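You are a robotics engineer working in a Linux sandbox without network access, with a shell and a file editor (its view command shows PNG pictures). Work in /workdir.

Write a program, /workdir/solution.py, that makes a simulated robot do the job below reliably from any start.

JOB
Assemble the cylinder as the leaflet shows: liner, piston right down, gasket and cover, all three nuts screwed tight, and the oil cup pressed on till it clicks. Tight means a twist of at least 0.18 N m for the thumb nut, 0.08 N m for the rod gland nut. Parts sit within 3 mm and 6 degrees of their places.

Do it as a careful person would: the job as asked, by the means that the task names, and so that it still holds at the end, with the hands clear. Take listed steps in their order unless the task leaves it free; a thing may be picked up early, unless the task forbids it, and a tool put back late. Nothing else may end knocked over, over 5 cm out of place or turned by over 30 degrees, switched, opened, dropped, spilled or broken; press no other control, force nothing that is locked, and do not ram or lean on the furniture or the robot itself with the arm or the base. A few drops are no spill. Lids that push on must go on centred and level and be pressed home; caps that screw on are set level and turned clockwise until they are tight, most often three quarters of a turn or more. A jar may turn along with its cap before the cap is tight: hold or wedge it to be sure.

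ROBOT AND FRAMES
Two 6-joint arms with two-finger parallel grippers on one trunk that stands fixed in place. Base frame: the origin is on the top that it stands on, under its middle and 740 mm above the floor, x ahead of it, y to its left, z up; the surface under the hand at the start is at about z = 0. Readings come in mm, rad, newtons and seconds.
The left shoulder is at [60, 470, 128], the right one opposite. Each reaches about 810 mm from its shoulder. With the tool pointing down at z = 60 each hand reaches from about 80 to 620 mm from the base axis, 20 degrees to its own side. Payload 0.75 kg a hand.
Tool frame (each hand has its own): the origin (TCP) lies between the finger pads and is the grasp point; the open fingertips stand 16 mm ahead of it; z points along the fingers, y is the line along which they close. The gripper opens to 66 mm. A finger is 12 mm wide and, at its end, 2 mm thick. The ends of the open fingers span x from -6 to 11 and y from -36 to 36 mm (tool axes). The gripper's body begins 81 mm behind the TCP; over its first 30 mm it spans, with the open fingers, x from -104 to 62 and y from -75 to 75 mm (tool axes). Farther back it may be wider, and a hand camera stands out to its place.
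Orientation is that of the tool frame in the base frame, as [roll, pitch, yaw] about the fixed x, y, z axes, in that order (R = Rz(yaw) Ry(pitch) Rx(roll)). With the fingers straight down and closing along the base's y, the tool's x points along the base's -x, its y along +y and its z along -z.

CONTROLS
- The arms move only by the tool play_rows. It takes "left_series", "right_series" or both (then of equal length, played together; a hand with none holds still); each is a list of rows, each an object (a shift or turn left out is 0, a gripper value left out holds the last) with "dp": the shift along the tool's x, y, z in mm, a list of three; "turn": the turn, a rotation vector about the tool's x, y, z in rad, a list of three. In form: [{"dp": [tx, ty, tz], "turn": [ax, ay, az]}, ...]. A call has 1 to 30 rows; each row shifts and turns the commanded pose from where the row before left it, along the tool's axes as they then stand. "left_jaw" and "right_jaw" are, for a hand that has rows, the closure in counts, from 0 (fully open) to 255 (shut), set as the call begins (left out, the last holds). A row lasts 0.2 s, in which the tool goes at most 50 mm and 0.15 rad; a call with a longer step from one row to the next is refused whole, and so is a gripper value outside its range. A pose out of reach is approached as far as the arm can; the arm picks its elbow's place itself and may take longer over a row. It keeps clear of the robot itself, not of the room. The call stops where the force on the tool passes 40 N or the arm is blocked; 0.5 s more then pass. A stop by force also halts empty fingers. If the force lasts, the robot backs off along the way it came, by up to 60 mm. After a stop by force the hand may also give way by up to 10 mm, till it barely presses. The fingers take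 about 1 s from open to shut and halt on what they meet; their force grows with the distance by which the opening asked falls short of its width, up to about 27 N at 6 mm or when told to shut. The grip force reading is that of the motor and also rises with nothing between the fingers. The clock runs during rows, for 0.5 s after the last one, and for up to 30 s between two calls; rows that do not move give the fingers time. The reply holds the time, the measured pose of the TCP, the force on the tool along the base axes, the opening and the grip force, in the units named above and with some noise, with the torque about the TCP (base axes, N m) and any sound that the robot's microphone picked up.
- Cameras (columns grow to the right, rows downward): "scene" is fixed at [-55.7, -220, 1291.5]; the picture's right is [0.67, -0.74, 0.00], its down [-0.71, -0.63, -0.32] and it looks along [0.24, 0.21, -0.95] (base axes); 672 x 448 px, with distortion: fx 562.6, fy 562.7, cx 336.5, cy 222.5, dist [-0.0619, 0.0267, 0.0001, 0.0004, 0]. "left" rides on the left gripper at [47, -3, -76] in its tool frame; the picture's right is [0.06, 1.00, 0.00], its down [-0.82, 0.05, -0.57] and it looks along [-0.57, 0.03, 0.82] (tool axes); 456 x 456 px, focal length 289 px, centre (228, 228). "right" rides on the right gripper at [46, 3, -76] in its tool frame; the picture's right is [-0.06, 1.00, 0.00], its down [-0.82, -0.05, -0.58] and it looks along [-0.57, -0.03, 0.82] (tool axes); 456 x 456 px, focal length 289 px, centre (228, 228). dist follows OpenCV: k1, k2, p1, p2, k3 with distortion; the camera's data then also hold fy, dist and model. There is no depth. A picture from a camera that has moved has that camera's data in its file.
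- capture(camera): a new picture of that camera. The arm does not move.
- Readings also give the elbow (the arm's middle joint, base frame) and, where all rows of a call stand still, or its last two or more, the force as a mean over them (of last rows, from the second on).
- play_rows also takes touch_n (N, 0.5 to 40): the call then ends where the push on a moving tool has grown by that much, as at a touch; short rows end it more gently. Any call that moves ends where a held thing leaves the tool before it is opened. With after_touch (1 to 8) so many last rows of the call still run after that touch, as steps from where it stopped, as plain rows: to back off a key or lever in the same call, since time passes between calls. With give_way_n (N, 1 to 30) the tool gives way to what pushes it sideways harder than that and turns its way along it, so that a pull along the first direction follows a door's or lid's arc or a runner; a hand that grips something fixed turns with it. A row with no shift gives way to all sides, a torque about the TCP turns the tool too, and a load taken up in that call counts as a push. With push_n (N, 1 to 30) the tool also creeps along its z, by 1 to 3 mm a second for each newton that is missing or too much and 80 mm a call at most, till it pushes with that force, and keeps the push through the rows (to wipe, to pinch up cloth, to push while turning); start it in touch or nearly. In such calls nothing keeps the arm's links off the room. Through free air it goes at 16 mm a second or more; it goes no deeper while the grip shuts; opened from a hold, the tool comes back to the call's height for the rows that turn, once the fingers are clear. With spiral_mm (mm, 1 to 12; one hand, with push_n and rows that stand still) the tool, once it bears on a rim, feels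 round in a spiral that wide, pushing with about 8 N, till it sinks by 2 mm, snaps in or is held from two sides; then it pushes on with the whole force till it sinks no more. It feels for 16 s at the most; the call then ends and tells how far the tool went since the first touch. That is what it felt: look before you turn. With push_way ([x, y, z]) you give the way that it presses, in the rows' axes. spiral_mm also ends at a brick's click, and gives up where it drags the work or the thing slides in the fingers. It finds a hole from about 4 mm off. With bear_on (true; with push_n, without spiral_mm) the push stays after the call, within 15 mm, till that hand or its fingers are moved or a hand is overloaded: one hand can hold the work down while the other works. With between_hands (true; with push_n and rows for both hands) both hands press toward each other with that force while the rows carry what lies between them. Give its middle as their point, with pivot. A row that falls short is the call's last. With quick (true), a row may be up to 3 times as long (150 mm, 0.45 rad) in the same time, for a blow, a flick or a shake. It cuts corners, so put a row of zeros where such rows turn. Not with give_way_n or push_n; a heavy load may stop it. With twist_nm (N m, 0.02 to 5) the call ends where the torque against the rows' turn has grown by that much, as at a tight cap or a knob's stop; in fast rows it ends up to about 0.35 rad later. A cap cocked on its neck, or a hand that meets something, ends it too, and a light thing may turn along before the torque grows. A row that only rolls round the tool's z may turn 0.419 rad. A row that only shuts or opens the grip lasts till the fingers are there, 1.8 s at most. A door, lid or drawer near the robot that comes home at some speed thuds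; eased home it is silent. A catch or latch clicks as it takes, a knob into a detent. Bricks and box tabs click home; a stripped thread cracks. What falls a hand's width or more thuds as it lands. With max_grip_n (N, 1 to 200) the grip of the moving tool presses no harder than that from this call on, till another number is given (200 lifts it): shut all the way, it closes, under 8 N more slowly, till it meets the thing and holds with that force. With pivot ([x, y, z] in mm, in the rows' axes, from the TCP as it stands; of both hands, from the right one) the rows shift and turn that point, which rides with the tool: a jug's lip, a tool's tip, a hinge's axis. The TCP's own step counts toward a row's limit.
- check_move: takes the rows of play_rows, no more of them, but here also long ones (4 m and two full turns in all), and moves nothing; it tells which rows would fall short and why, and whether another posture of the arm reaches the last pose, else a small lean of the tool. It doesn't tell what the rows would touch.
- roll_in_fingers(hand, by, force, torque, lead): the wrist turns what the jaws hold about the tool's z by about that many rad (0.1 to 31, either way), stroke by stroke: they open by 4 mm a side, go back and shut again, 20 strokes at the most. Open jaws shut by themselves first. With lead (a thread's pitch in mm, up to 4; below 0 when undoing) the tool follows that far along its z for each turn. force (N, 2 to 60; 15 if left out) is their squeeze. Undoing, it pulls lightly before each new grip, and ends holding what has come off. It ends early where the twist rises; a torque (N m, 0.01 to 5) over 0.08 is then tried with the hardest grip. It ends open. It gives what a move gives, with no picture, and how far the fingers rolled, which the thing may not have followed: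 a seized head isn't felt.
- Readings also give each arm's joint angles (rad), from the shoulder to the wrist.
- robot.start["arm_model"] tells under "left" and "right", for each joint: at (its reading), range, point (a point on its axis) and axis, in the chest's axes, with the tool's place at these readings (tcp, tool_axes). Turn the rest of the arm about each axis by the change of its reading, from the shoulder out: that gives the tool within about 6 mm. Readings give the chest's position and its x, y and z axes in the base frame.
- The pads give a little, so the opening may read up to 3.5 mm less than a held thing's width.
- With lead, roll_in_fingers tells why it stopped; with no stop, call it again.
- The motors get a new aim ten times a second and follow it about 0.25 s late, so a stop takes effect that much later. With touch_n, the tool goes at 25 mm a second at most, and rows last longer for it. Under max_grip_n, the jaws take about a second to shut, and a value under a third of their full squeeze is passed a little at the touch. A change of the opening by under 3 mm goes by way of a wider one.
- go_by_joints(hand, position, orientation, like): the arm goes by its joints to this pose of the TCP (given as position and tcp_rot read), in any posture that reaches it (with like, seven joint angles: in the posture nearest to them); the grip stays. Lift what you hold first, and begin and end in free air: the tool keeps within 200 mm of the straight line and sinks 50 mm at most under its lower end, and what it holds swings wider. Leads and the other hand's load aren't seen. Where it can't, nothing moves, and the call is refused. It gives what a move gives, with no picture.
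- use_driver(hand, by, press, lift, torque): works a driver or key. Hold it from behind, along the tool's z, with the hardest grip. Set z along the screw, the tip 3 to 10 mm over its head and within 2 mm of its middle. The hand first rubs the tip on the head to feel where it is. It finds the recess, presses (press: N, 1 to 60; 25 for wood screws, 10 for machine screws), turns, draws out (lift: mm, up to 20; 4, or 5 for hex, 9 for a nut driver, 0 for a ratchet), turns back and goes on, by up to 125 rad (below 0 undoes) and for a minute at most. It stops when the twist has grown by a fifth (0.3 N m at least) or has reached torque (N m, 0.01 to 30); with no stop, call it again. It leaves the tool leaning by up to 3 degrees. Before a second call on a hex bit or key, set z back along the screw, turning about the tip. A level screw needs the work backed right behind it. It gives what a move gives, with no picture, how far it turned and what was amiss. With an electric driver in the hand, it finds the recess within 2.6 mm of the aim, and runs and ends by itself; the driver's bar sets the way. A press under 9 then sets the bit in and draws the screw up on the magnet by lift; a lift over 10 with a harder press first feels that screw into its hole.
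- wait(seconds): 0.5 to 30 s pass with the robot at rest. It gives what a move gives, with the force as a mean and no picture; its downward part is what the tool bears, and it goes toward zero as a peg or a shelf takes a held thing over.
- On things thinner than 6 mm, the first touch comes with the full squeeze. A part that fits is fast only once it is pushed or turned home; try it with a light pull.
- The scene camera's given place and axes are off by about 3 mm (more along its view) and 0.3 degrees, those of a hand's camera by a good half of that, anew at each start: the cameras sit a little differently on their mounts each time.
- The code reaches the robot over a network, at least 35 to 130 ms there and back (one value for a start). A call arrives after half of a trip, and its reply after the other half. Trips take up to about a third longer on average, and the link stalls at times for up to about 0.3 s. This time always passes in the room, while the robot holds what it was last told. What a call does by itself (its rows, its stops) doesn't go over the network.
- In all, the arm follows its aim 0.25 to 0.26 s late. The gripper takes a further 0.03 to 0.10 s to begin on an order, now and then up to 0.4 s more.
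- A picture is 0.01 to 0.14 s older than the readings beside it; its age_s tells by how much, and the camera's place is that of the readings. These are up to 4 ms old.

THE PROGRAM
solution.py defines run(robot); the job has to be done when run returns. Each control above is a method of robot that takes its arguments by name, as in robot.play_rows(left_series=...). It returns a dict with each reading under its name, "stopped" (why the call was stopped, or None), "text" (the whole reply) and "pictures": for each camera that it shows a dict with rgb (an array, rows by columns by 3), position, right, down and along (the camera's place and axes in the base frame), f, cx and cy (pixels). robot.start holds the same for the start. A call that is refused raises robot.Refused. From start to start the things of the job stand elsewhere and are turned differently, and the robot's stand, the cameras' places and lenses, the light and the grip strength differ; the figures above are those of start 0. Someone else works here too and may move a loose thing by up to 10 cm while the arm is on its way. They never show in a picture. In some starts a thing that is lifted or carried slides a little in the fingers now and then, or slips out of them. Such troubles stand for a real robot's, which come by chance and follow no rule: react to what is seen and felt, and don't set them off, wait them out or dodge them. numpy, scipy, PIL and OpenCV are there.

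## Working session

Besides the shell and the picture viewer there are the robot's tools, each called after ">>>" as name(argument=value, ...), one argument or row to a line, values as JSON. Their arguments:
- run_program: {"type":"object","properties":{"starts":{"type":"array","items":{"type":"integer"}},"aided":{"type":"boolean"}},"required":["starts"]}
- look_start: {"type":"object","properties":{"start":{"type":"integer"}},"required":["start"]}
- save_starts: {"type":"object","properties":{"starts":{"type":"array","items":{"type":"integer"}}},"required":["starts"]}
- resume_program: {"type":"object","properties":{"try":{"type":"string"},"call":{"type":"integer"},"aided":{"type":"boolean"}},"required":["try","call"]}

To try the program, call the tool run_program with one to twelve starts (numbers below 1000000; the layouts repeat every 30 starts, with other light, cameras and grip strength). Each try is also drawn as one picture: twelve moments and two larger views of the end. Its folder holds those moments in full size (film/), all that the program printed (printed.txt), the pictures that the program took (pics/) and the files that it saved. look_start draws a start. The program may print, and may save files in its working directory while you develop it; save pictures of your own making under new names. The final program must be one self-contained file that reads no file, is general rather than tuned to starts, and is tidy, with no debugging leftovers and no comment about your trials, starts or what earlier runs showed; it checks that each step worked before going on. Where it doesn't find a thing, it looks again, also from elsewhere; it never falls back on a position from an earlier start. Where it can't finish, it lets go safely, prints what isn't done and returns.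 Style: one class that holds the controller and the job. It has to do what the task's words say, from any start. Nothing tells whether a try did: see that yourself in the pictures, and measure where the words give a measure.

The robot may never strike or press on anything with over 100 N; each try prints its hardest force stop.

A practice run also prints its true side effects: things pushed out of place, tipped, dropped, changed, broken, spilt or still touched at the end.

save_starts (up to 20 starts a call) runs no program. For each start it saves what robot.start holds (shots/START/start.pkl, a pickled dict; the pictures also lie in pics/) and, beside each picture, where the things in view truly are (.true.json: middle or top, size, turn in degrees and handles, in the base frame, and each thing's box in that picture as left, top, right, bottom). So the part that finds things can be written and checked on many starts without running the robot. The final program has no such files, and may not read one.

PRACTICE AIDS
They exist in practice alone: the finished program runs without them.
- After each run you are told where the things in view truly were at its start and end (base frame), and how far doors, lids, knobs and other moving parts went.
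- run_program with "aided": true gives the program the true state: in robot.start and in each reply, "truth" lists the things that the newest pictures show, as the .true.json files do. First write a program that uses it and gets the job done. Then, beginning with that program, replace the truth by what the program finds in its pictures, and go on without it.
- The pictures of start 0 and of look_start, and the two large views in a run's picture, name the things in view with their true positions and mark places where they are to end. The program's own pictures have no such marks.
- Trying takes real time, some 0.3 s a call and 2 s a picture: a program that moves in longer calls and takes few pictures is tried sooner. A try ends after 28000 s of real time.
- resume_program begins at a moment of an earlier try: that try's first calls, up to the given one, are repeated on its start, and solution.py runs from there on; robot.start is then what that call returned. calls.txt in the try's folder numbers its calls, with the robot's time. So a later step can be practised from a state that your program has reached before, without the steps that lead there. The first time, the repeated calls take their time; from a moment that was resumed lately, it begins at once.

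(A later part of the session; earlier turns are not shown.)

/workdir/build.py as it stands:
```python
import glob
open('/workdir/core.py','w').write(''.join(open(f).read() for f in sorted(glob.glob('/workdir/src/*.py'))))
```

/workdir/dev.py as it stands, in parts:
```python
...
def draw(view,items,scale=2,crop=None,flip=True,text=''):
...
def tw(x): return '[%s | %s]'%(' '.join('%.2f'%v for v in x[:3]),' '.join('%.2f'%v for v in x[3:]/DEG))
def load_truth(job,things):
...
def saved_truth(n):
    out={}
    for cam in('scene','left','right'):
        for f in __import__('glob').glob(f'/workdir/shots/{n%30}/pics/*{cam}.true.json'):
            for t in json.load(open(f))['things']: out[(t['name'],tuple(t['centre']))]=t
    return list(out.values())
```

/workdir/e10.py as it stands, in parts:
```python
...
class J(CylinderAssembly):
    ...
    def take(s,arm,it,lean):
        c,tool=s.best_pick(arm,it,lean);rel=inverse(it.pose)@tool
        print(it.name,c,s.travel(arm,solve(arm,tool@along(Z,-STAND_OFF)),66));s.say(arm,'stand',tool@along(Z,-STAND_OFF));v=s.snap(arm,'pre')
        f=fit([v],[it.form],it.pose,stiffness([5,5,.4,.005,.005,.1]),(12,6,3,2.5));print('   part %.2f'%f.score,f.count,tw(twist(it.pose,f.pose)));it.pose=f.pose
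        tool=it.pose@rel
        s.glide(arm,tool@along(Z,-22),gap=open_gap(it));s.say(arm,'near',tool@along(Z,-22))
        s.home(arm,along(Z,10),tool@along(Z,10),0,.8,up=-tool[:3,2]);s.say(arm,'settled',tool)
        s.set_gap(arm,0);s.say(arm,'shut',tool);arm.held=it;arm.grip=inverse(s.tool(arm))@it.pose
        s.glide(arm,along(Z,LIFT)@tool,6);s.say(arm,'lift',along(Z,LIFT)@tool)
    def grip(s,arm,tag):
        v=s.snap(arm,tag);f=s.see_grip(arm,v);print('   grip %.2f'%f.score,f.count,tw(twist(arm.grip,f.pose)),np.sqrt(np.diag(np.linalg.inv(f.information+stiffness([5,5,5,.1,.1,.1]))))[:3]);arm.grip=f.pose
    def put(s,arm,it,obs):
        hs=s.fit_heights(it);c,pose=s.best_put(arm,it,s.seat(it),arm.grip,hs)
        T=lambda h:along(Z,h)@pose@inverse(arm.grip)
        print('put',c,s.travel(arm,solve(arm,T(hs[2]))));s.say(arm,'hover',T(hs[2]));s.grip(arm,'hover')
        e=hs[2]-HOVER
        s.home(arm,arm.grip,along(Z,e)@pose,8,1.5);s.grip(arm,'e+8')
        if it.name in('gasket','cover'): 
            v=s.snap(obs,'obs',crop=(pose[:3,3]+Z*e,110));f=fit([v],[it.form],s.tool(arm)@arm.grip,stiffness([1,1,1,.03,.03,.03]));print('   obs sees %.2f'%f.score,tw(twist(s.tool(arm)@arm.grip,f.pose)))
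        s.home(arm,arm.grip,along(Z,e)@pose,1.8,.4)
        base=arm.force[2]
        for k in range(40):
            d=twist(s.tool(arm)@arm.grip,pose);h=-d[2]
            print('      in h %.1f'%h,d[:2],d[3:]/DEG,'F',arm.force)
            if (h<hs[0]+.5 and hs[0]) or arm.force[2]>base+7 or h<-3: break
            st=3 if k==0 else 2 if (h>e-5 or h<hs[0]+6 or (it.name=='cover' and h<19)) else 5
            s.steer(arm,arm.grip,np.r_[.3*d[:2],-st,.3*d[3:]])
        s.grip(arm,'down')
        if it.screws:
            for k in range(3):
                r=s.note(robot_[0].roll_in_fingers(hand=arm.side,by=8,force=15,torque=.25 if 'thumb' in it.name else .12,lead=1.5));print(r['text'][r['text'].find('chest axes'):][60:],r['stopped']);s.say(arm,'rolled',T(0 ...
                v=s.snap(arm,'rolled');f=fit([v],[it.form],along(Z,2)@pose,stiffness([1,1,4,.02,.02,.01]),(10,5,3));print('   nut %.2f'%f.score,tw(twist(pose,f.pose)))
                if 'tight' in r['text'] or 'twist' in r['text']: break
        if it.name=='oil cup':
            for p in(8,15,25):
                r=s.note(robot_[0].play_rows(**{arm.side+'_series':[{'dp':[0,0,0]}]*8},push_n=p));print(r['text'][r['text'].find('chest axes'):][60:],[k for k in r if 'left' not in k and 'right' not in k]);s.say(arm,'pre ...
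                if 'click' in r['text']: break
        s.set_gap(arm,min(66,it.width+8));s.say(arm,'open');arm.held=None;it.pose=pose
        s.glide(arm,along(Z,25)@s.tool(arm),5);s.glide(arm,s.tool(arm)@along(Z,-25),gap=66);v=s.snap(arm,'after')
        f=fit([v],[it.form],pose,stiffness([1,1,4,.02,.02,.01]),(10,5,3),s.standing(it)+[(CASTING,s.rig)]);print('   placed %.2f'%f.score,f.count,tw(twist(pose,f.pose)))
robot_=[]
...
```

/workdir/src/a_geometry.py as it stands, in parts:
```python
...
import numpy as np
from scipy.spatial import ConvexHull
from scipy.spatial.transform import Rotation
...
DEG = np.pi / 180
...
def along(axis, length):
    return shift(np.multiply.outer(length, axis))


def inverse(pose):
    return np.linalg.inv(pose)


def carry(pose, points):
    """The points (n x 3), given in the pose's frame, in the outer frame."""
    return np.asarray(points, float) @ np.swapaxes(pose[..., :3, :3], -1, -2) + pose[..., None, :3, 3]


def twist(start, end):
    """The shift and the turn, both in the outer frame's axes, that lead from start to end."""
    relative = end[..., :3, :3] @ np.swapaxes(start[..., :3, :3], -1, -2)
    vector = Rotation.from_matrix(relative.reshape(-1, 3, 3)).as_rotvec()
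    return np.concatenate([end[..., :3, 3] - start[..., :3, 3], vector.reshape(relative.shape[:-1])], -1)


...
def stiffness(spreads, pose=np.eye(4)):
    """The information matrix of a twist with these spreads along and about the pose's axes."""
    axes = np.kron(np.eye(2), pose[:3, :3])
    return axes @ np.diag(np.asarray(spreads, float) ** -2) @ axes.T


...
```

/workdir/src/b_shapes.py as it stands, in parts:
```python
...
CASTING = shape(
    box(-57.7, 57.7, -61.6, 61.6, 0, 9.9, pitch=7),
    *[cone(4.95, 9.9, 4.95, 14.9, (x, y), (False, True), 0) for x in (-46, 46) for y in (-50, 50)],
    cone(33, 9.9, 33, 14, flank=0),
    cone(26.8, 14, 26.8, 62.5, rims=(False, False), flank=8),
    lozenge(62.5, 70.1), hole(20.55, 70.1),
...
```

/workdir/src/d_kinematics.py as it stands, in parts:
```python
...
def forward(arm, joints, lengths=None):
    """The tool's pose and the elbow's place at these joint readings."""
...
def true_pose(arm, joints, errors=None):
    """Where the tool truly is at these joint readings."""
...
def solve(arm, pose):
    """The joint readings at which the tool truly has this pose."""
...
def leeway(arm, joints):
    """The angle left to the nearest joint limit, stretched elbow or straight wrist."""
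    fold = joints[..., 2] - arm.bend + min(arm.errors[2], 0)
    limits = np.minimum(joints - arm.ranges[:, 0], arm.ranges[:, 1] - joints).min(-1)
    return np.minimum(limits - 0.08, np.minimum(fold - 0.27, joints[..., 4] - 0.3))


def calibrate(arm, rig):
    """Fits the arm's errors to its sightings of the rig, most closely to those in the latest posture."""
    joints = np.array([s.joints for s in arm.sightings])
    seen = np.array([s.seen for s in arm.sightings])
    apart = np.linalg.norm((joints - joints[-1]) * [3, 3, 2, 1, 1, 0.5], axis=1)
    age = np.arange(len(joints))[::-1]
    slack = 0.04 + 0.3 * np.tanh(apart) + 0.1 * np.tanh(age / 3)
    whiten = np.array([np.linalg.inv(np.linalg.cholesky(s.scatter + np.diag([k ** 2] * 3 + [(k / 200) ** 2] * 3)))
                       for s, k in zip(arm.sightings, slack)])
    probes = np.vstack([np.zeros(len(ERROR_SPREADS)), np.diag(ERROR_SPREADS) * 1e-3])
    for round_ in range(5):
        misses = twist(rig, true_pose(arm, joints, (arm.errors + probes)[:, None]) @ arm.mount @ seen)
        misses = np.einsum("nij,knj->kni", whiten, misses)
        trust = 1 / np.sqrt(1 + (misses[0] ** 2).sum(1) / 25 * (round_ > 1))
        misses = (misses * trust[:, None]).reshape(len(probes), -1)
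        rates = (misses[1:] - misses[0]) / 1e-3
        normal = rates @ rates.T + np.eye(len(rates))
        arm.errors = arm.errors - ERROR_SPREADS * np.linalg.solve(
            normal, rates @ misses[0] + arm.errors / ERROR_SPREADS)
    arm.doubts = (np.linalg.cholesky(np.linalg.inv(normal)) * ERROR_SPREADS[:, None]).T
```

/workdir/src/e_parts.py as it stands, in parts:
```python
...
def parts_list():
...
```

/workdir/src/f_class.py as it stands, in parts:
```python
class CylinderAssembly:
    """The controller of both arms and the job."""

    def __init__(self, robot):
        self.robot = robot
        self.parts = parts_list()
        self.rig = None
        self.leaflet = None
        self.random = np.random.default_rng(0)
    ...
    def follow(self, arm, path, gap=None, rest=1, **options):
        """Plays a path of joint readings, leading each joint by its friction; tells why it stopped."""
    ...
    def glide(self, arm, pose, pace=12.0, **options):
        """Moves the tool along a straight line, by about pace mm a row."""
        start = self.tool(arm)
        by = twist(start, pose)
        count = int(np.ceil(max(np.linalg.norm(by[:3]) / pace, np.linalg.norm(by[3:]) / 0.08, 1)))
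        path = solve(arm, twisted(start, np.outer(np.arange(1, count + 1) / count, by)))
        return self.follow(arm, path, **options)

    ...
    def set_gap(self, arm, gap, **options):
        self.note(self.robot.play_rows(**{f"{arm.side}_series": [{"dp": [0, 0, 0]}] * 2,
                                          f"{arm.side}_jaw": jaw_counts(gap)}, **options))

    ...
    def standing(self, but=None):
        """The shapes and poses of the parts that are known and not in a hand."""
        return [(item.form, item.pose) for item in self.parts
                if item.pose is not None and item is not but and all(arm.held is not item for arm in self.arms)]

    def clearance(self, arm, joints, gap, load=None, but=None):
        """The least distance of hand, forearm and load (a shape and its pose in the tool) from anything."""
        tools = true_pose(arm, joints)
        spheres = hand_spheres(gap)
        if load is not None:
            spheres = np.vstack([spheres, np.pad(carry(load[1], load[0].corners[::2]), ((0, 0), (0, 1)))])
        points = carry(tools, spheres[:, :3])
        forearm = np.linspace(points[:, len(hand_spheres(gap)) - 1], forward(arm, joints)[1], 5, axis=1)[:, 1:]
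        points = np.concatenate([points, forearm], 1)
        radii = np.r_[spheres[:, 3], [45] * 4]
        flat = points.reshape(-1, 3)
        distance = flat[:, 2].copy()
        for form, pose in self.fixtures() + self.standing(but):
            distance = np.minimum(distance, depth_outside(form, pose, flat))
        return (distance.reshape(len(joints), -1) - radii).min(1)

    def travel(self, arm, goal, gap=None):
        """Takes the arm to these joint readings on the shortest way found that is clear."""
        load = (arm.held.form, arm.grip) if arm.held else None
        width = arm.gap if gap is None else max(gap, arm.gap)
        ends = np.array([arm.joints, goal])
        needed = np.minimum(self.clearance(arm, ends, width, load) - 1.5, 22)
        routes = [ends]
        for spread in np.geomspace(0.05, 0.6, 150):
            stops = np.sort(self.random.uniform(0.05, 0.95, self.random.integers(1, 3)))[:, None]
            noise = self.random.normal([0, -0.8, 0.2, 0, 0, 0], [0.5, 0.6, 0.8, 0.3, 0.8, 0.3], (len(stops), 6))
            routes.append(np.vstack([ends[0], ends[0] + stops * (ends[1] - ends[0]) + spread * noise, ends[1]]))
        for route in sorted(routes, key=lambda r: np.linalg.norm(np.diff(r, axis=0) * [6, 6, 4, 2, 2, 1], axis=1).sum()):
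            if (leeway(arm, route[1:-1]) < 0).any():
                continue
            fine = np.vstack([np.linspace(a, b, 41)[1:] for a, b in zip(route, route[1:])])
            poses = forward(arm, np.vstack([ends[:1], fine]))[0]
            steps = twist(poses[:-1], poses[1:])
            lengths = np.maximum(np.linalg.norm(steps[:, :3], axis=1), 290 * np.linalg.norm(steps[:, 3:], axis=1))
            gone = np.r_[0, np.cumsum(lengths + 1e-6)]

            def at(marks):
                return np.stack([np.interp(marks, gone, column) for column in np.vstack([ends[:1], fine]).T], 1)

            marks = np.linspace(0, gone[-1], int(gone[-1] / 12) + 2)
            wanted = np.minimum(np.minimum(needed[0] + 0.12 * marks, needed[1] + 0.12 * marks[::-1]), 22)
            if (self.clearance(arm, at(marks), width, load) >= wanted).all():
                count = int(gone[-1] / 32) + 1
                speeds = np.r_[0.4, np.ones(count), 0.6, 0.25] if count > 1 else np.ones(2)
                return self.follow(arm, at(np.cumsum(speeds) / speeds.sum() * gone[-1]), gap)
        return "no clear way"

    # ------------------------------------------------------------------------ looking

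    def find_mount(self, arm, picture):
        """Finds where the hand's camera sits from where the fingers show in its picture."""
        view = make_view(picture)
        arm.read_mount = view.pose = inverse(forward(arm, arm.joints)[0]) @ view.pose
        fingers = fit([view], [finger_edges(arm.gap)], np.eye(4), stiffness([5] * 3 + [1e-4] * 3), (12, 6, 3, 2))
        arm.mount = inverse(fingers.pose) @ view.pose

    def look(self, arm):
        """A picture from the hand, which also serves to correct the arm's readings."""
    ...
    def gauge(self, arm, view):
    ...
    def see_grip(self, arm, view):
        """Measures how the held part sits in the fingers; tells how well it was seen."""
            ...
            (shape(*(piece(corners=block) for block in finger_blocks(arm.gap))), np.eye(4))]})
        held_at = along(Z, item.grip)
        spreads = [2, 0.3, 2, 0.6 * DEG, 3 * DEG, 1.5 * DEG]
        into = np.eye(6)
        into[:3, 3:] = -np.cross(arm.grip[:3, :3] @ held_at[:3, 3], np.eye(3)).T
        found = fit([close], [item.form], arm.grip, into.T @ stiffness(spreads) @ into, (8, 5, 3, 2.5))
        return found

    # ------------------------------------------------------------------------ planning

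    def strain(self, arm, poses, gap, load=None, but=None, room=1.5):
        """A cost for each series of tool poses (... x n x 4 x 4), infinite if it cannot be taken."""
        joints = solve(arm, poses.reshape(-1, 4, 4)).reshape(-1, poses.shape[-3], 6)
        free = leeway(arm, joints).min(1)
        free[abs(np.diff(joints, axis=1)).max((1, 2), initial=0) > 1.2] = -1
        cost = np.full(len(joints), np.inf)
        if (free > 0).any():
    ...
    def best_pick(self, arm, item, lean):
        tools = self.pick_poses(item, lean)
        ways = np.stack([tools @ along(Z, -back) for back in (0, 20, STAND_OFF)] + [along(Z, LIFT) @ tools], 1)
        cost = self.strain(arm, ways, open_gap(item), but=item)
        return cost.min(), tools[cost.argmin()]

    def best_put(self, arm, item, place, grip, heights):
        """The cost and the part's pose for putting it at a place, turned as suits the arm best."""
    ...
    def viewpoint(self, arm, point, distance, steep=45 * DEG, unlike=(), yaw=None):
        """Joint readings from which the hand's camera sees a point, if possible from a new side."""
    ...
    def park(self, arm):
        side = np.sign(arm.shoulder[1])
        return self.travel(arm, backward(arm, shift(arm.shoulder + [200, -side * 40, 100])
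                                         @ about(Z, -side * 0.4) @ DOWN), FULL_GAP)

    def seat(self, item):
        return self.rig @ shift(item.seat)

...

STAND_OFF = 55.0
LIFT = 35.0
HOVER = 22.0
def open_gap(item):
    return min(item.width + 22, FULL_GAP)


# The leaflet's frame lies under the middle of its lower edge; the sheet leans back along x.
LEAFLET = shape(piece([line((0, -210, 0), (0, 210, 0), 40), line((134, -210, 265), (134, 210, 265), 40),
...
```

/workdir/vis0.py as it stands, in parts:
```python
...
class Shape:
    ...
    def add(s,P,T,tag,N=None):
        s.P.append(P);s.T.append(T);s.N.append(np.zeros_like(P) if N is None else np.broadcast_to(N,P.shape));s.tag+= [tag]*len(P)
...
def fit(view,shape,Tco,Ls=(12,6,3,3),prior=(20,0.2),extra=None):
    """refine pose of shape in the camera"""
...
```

```bash
cd /workdir && mkdir -p old && mv ba.py base.py e[1-9].py e10.py f[1-7].py k2.py kin.py m[0-9]*.py vis0.py old/ && python3 - <<'E'
s=open('src/f_class.py').read()
i1=s.index('    # ------------------------------------------------------------------------ looking')
i2=s.index('    # ------------------------------------------------------------------------ planning')
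i3=s.index('STAND_OFF = 55.0')
i4=s.index("# The leaflet's frame")
mov=s[:i1]
a=mov.index('    def travel(')
mov=mov[:a]+'''    def travel(self, arm, goal, gap=None):
        """Takes the arm to these joint readings on the shortest way found that is clear."""
        width = arm.gap if gap is None else max(gap, arm.gap)
        for margin in (22, 22, 12, 6):
            route = self.find_route(arm, goal, width, margin)
            if route is not None:
                break
        else:
            raise Setback("no clear way for the arm")
        fine, gone = spaced(arm, route)
        count = int(gone[-1] / 32) + 1
        speeds = np.r_[0.4, np.ones(count), 0.6, 0.25] if count > 1 else np.ones(2)
        stopped = self.follow(arm, resampled(fine, gone, np.cumsum(speeds) / speeds.sum() * gone[-1]), gap)
        if stopped:
            raise Setback(f"the arm was stopped on its way: {stopped}")

    def find_route(self, arm, goal, gap, margin):
        """A chain of joint readings that keeps a margin, which may dwindle toward both ends."""
        load = (arm.held.form, arm.grip) if arm.held else None
        ends = np.array([arm.joints, goal])
        tools = true_pose(arm, ends)
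        least = self.clearance(arm, ends, gap, load) - 1.5

        def is_clear(joints):
            away = twist(tools[:, None], true_pose(arm, joints))
            wanted = np.minimum((least[:, None] + 0.12 * np.linalg.norm(away[..., :3], axis=2)).min(0), margin)
            return self.clearance(arm, joints, gap, load) >= wanted

        lifts = np.array([along(Z, up) @ tools @ along(Z, -back) for up, back in (
            (0, 25), (0, 60), (25, 0), (50, 0), (80, 0), (120, 0), (170, 0))]).reshape(-1, 4, 4)
        noise = self.random.normal([0, -0.8, 0.2, 0, 0, 0], [0.5, 0.6, 0.8, 0.3, 0.8, 0.3], (120, 6))
        between = ends[0] + self.random.uniform(-0.2, 1.2, (120, 1)).clip(0, 1) * (ends[1] - ends[0])
        stops = np.vstack([solve(arm, lifts), between + np.geomspace(0.05, 0.7, 120)[:, None] * noise])
        stops = stops[leeway(arm, stops) > -0.05]
        stops = np.vstack([ends, stops[is_clear(stops)]])
        costs = np.linalg.norm((stops[:, None] - stops) * [6, 6, 4, 2, 2, 1], axis=2) + 0.1
        checked = set()
        for _ in range(150):
            before = dijkstra(costs, indices=0, return_predecessors=True)[1]
            if before[1] < 0:
                return None
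            chain = [1]
            while chain[0]:
                chain.insert(0, before[chain[0]])
            for leg in set(zip(chain, chain[1:])) - checked:
                fine, gone = spaced(arm, stops[list(leg)])
                if not is_clear(resampled(fine, gone, np.linspace(0, gone[-1], int(gone[-1] / 10) + 3))).all():
                    costs[leg] = np.inf
                    break
                checked.add(leg)
            else:
                return stops[chain]
        return None

'''
mov=mov.replace('class CylinderAssembly:','''Setback = RuntimeError


class CylinderAssembly:''')
mov=mov.replace("np.pad(carry(load[1], load[0].corners[::2]), ((0, 0), (0, 1)))","np.pad(carry(load[1], load[0].edges[::2, :3]), ((0, 0), (0, 1)))")
open('src/f_moving.py','w').write(mov)
open('src/g_looking.py','w').write(s[i1:i2])
open('src/h_planning.py','w').write(s[i2:i3].rstrip()+'\n\n')
open('src/e_parts.py','a').write(s[i3:i4])
b=open('src/b_shapes.py').read()
b=b.replace('\nLINER = ',s[i4:]+'\nLINER = ',1)
open('src/b_shapes.py','w').write(b)
d=open('src/d_kinematics.py').read()
d=d.replace('def calibrate(','''def spaced(arm, route):
    """Close joint readings along a route, and how far the tool has gone or turned at each."""
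    fine = np.vstack([route[:1]] + [np.linspace(a, b, 31)[1:] for a, b in zip(route, route[1:])])
    poses = forward(arm, fine)[0]
    steps = twist(poses[:-1], poses[1:])
    lengths = np.maximum(np.linalg.norm(steps[:, :3], axis=1), 290 * np.linalg.norm(steps[:, 3:], axis=1))
    return fine, np.r_[0, np.cumsum(lengths + 1e-6)]


def resampled(fine, gone, marks):
    return np.stack([np.interp(marks, gone, column) for column in fine.T], 1)


def calibrate(''')
open('src/d_kinematics.py','w').write(d)
a=open('src/a_geometry.py').read()
a=a.replace('from scipy.spatial import ConvexHull','from scipy.sparse.csgraph import dijkstra\nfrom scipy.spatial import ConvexHull')
open('src/a_geometry.py','w').write(a)
E
rm src/f_class.py
cat > src/i_handling.py <<'E'
    # ------------------------------------------------------------------------ handling

    def approach(self, arm, frame, goal, end=0.0, tolerance=0.6, way=-Z):
        """Brings a frame fixed in the tool along a way till it is end mm short of the goal, and never
        backs, since the joints jump where they reverse; tells if it arrived within the tolerance."""
        for _ in range(25):
            miss = twist(self.tool(arm) @ frame, goal)
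            left = miss[:3] @ way - end
            aside = miss[:3] - (miss[:3] @ way) * way
            off = max(np.linalg.norm(aside), 40 * abs(miss[5]))
            if left < 1 and off < tolerance:
                return True
            if left < -1.2:
                return False
            step = np.clip(0.35 * left + 0.3, 0.2, 7)
            if self.steer(arm, frame, np.r_[0.7 * aside + step * way, 0.6 * miss[3:]]):
                return False
        return False

    def sink(self, arm, goal, end, pace, free_force):
        """Lowers the held part toward end mm above the goal, till it bears on something; tells its height."""
        for _ in range(60):
            miss = twist(self.tool(arm) @ arm.grip, goal)
            left = -miss[2] - end
            if left < 0.7 or arm.force[2] > free_force + 5:
                break
            if self.steer(arm, arm.grip, np.r_[0.4 * miss[:2], -min(pace, 0.6 * left + 0.3), 0.4 * miss[3:]]):
                break
        return -twist(self.tool(arm) @ arm.grip, goal)[2]

E
cat >> dev.py <<'E'

class Counted:
    def __init__(s,robot,n=0): s.r=robot;s.n=n;s.start=robot.start;s.Refused=robot.Refused
    def __getattr__(s,name):
        f=getattr(s.r,name)
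        def g(**k):
            out=f(**k);s.n+=1;return out
        return g
class Dev(CylinderAssembly):
    verbose=True;npic=0
    def __init__(s,robot): super().__init__(Counted(robot))
    def note(s,r):
        s.reply=r;return super().note(r)
    def tail(s):
        t=s.reply['text'];return t[t.find('chest axes'):].split('\n',1)[-1].replace('\n',' | ')[:400]
    def say(s,arm,tag,target=None):
        print('#%d %6.1f %-10s'%(s.robot.n,s.reply['time'],tag),tw(twist(target,s.tool(arm))) if target is not None else '','F',arm.force,'M',np.array(s.reply[arm.side+'_moment']),'gap',arm.gap,s.reply[arm.side+'_gripper_force'],(s.reply['stopped'] or '')[:60])
    def snap(s,arm,tag,crop=None):
        v=s.look(arm);s.npic+=1
        its=[(a.held.form,s.tool(a)@a.grip) for a in s.arms if a.held]+[(CASTING,s.rig)]+s.standing()
        cv2.imwrite(f'd{s.npic:02d}.png',draw(v,its,2,crop,flip=False,text=''))
        print('   look',s.npic,tag,'score %.2f n %d'%(v.gauge.score,v.gauge.count),tw(twist(s.rig,v.gauge.pose)));return v
    def save(s,tag):
        d={k:v for k,v in vars(s).items() if k not in('robot','reply')};d['calls']=s.robot.n
        pickle.dump(d,open(f'state_{tag}.pkl','wb'));print('SAVED',tag,'at call',s.robot.n)
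    @classmethod
    def resume(c,robot,path):
        s=c.__new__(c);d=pickle.load(open(path,'rb'));s.robot=Counted(robot,d.pop('calls'));vars(s).update(d)
        for old,new in zip(s.parts,parts_list()):
            for k,v in vars(new).items():
                if k not in('pose','fitted') and (k in('form','seat','entry','width','grip','bite','release','leans') or not hasattr(old,k)): setattr(old,k,v)
        if 'left_position' in robot.start: s.note(robot.start)
        return s
E
cat > x1.py <<'E'
from dev import *
class J(Dev):
    def steer(s,arm,frame,by,**o):
        r=super().steer(arm,frame,by,**o)
        if s.goal is not None:
            e=twist(s.goal,s.tool(arm)@frame);print('        %5.1f'%e[2],e[:2],e[3:]/DEG,'F',arm.force,arm.slack[1:3],r or '')
        return r
    goal=None
    def calib(s,arm,k=4):
        eyes=[]
        for i in range(k):
            s.travel(arm,s.viewpoint(arm,s.rig[:3,3]+[0,0,40],260 if i==0 else 200,unlike=eyes),66)
            eyes.append(s.snap(arm,'cal').pose[:3,3])
        print(arm.errors[:8]/DEG,arm.errors[8:13],arm.errors[15:18])
    def take(s,arm,it,lean):
        c,tool=s.best_pick(arm,it,lean);rel=inverse(it.pose)@tool;s.goal=None
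        print(it.name,c);s.travel(arm,solve(arm,tool@along(Z,-STAND_OFF)),66);v=s.snap(arm,'pre')
        f=fit([v],[it.form],it.pose,stiffness([5,5,.4,.005,.005,.1]),(12,6,3,2.5));print('   part %.2f'%f.score,f.count,tw(twist(it.pose,f.pose)));it.pose=f.pose
        tool=it.pose@rel
        s.glide(arm,tool@along(Z,-25),gap=open_gap(it))
        print(s.approach(arm,along(Z,10),tool@along(Z,10),0,.8,tool[:3,2]));s.say(arm,'settled',tool)
        s.set_gap(arm,0);s.say(arm,'shut',tool);arm.held=it;arm.grip=inverse(s.tool(arm))@it.pose
        s.glide(arm,along(Z,LIFT)@tool,6)
    def grip(s,arm,tag):
        v=s.snap(arm,tag);f=s.see_grip(arm,v);print('   grip %.2f'%f.score,f.count,tw(twist(arm.grip,f.pose)),'held at',(f.pose@along(Z,arm.held.grip))[:3,3])
        if f.score>.6: arm.grip=f.pose
    def put(s,arm,it):
        top=(113.5 if it.name=='gasket' else it.entry)-it.seat[2];e=it.entry-it.seat[2]
        c,pose=s.best_put(arm,it,s.seat(it),arm.grip,(it.release,e,top+HOVER))
        T=lambda h:along(Z,h)@pose@inverse(arm.grip)
        s.travel(arm,solve(arm,T(top+HOVER)));s.say(arm,'hover',T(top+HOVER));s.grip(arm,'hover');s.goal=pose
        s.approach(arm,arm.grip,pose,e+11,2);s.grip(arm,'e+11')
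        print(s.approach(arm,arm.grip,pose,e+1.5,.5));base=arm.force[2]
        h=s.sink(arm,pose,e-6,2,base);print('sunk to',h);s.grip(arm,'in')
        if h<e-4 and not it.screws:
            h=s.sink(arm,pose,it.release or -3,4,max(base,arm.force[2]));print('sunk to',h);s.grip(arm,'down')
        s.target=pose
    def release(s,arm):
        it=arm.held;pose=s.target
        s.set_gap(arm,min(66,it.width+8));s.say(arm,'open');arm.held=None;it.pose=pose
        s.glide(arm,along(Z,25)@s.tool(arm),5);s.glide(arm,s.tool(arm)@along(Z,-25),gap=66);v=s.snap(arm,'after')
        f=fit([v],[it.form],pose,stiffness([1,1,4,.02,.02,.01]),(10,5,3),s.standing(it)+[(CASTING,s.rig)]);print('   placed %.2f'%f.score,f.count,tw(twist(pose,f.pose)))
def run(robot):
    j=J(robot);load_truth(j,saved_truth(0));L,R=j.arms
    j.park(R);j.calib(L,3);j.park(L);j.calib(R,3);j.park(R);j.save('cal')
    for it,lean in zip(j.parts[:4],(10,10,20,20)):
        j.take(L,it,lean*DEG);j.save('took_'+it.name);j.put(L,it);j.release(L);j.save(it.name)
    j.park(L);j.take(R,j.parts[5],0);j.save('took_nut');j.put(R,j.parts[5]);j.save('nut_on')
E
python3 build.py && echo "import sys;sys.path.insert(0,'/workdir')
from x1 import run" > solution.py && python3 -c "import x1"
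```

```text
(no output)
```

>>> run_program(
  starts=[0],
  aided=true,
)

```text
start 0: the program ran to its end; ended at 261 s after 222 calls; force stops 0; side effects: cy nut1 is still touched; picture: runs/014_start0/film.png
truly, at the start (base frame, mm): cylinder liner middle [275.0, 88.0, 37.0], turned -18.0 degrees; piston middle [435.0, 108.0, 50.0], turned 26.0 degrees; cover gasket middle [245.0, 215.0, 22.0], turned -90.0 degrees; cylinder cover middle [378.0, 234.0, 22.0], turned 94.0 degrees; thumb nut middle [276.0, -134.0, 22.0], turned 110.0 degrees; thumb nut middle [264.0, -235.0, 22.0], turned 104.0 degrees; rod gland nut middle [337.0, -139.0, 17.0], turned 152.0 degrees; oil cup middle [429.0, -202.0, 16.0], turned -124.0 degrees; cylinder casting middle [285.0, -30.0, 53.0], turned -90.0 degrees; cylinder board middle [300.0, -30.0, 11.0], turned -90.0 degrees; leaflet middle [571.0, -15.0, 133.0], turned -90.0 degrees
truly, at the end (base frame, mm): piston middle [285.0, -30.0, 73.0], turned -3.0 degrees; cover gasket middle [285.0, -30.0, 80.0], turned -90.0 degrees; cylinder cover middle [285.0, -30.0, 93.0], turned 90.0 degrees; thumb nut middle [276.0, -134.0, 22.0], turned 110.0 degrees; thumb nut middle [285.0, -70.0, 106.0], turned 110.0 degrees; rod gland nut middle [337.0, -139.0, 17.0], turned 152.0 degrees; oil cup middle [429.0, -202.0, 16.0], turned -124.0 degrees; cylinder casting middle [285.0, -30.0, 53.0], turned -90.0 degrees; cylinder board middle [300.0, -30.0, 11.0], turned -90.0 degrees; leaflet middle [571.0, -15.0, 133.0], turned -90.0 degrees
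[-0.76 -0.38  0.09] F [0.1 1.7 7.5] [ 1. -1.] 
sunk to 0.4278169424246414
   look 28 down score 0.83 n 126 [-0.19 0.15 0.03 | 0.02 0.01 0.02]
   grip 0.71 154 [-0.14 0.03 -0.00 | 0.05 1.10 0.28] held at [ 3.07 -0.01 13.45]
#187  222.2 open        F [ 0.4 -0.1  3.3] M [ 0.21  0.05 -0.05] gap 64.4 0.1 
   look 29 after score 0.84 n 197 [0.10 -0.17 -0.37 | -0.03 -0.05 -0.01]
   placed 0.86 139 [-0.48 -0.37 -0.02 | -0.07 -0.36 -0.02]
SAVED cover at call 190
thumb nut 0.09970743261701298
   look 30 pre score 0.87 n 165 [0.36 -0.05 0.34 | 0.04 0.17 0.08]
   part 0.84 58 [-0.09 -0.59 -0.19 | -0.03 -0.02 -0.00]
False
#203  243.3 settled    [-1.89 -1.32 -3.09 | -0.22 0.24 -0.19] F [-4.1 -3.5  0.3] M [ 0.22 -0.14 -0.01] gap 47.1 0.1 
#204  244.7 shut       [-1.98 -1.84 -2.99 | -0.38 0.43 -0.14] F [-2.5 -2.9  0.8] M [-0.11  0.18 -0.04] gap 24.7 26.8 
SAVED took_nut at call 205
#206  249.8 hover      [2.29 -1.04 1.18 | -0.47 -0.06 -0.19] F [-5.4 -9.2 -2.5] M [ 0.08 -0.12  0.02] gap 24.7 27.1 
   look 31 hover score 0.83 n 197 [0.66 0.53 -0.41 | 0.22 -0.15 0.03]
   grip 0.83 61 [0.33 0.41 -0.19 | 0.28 1.51 -0.14] held at [-2.89 -0.03  6.79]
         29.4 [0.7  1.47] [-1.31  0.58 -0.12] F [0.9 0.5 2.5] [0.74 1.  ] 
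         24.1 [-0.11  0.49] [-1.4   0.77 -0.14] F [1.  2.9 2. ] [0.65 1.  ] 
         21.4 [-0.3   0.01] [-1.3   0.72 -0.11] F [0.9 1.5 3.3] [0.81 1.  ] 
         20.7 [-0.33 -0.34] [-1.4   0.78 -0.12] F [0.  2.  3.5] [0.72 1.  ] 
         19.5 [-0.21  0.43] [-1.26  0.7   0.3 ] F [0.4 2.1 2.3] [0.6 1. ] 
   look 32 e+11 score 0.80 n 187 [-0.29 -0.21 -0.07 | 0.02 -0.05 0.04]
   grip 0.85 62 [0.16 -0.00 -0.26 | 0.13 0.10 -0.02] held at [-2.76  0.01  6.54]
         15.2 [-0.02  0.56] [-1.17  0.51  0.35] F [2.2 2.3 2.8] [0.64 1.  ] 
         11.3 [-0.34  0.18] [-1.07  0.53  0.04] F [1.6 4.1 2.7] [0.63 1.  ] 
         11.1 [0.01 0.64] [-0.95  0.39  0.05] F [1.9 2.2 3.1] [0.65 1.  ] 
          9.6 [-0.19  0.64] [-0.95  0.4   0.06] F [1.7 2.3 1.8] [0.57 1.  ] 
          9.5 [-0.81  0.83] [-0.93  0.65  0.06] F [0.1 0.6 1. ] [0.46 1.  ] 
          9.2 [ 0.07 -0.18] [-0.94  0.66  0.06] F [1.7 2.1 1.6] [0.58 1.  ] 
True
          8.7 [ 0.27 -0.19] [-0.94  0.66  0.06] F [ 0.5 -0.7  2.5] [0.51 1.  ] 
          6.6 [ 0.45 -0.29] [-0.68  0.64 -0.08] F [3.5 5.6 9. ] [0.66 1.  ] 
sunk to 6.641030339583807
   look 33 in score 0.81 n 170 [0.20 0.01 0.23 | -0.04 -0.00 -0.00]
   grip 0.81 62 [-0.21 0.09 0.35 | -0.18 0.26 0.02] held at [-3.05  0.04  6.89]
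SAVED nut_on at call 222
```

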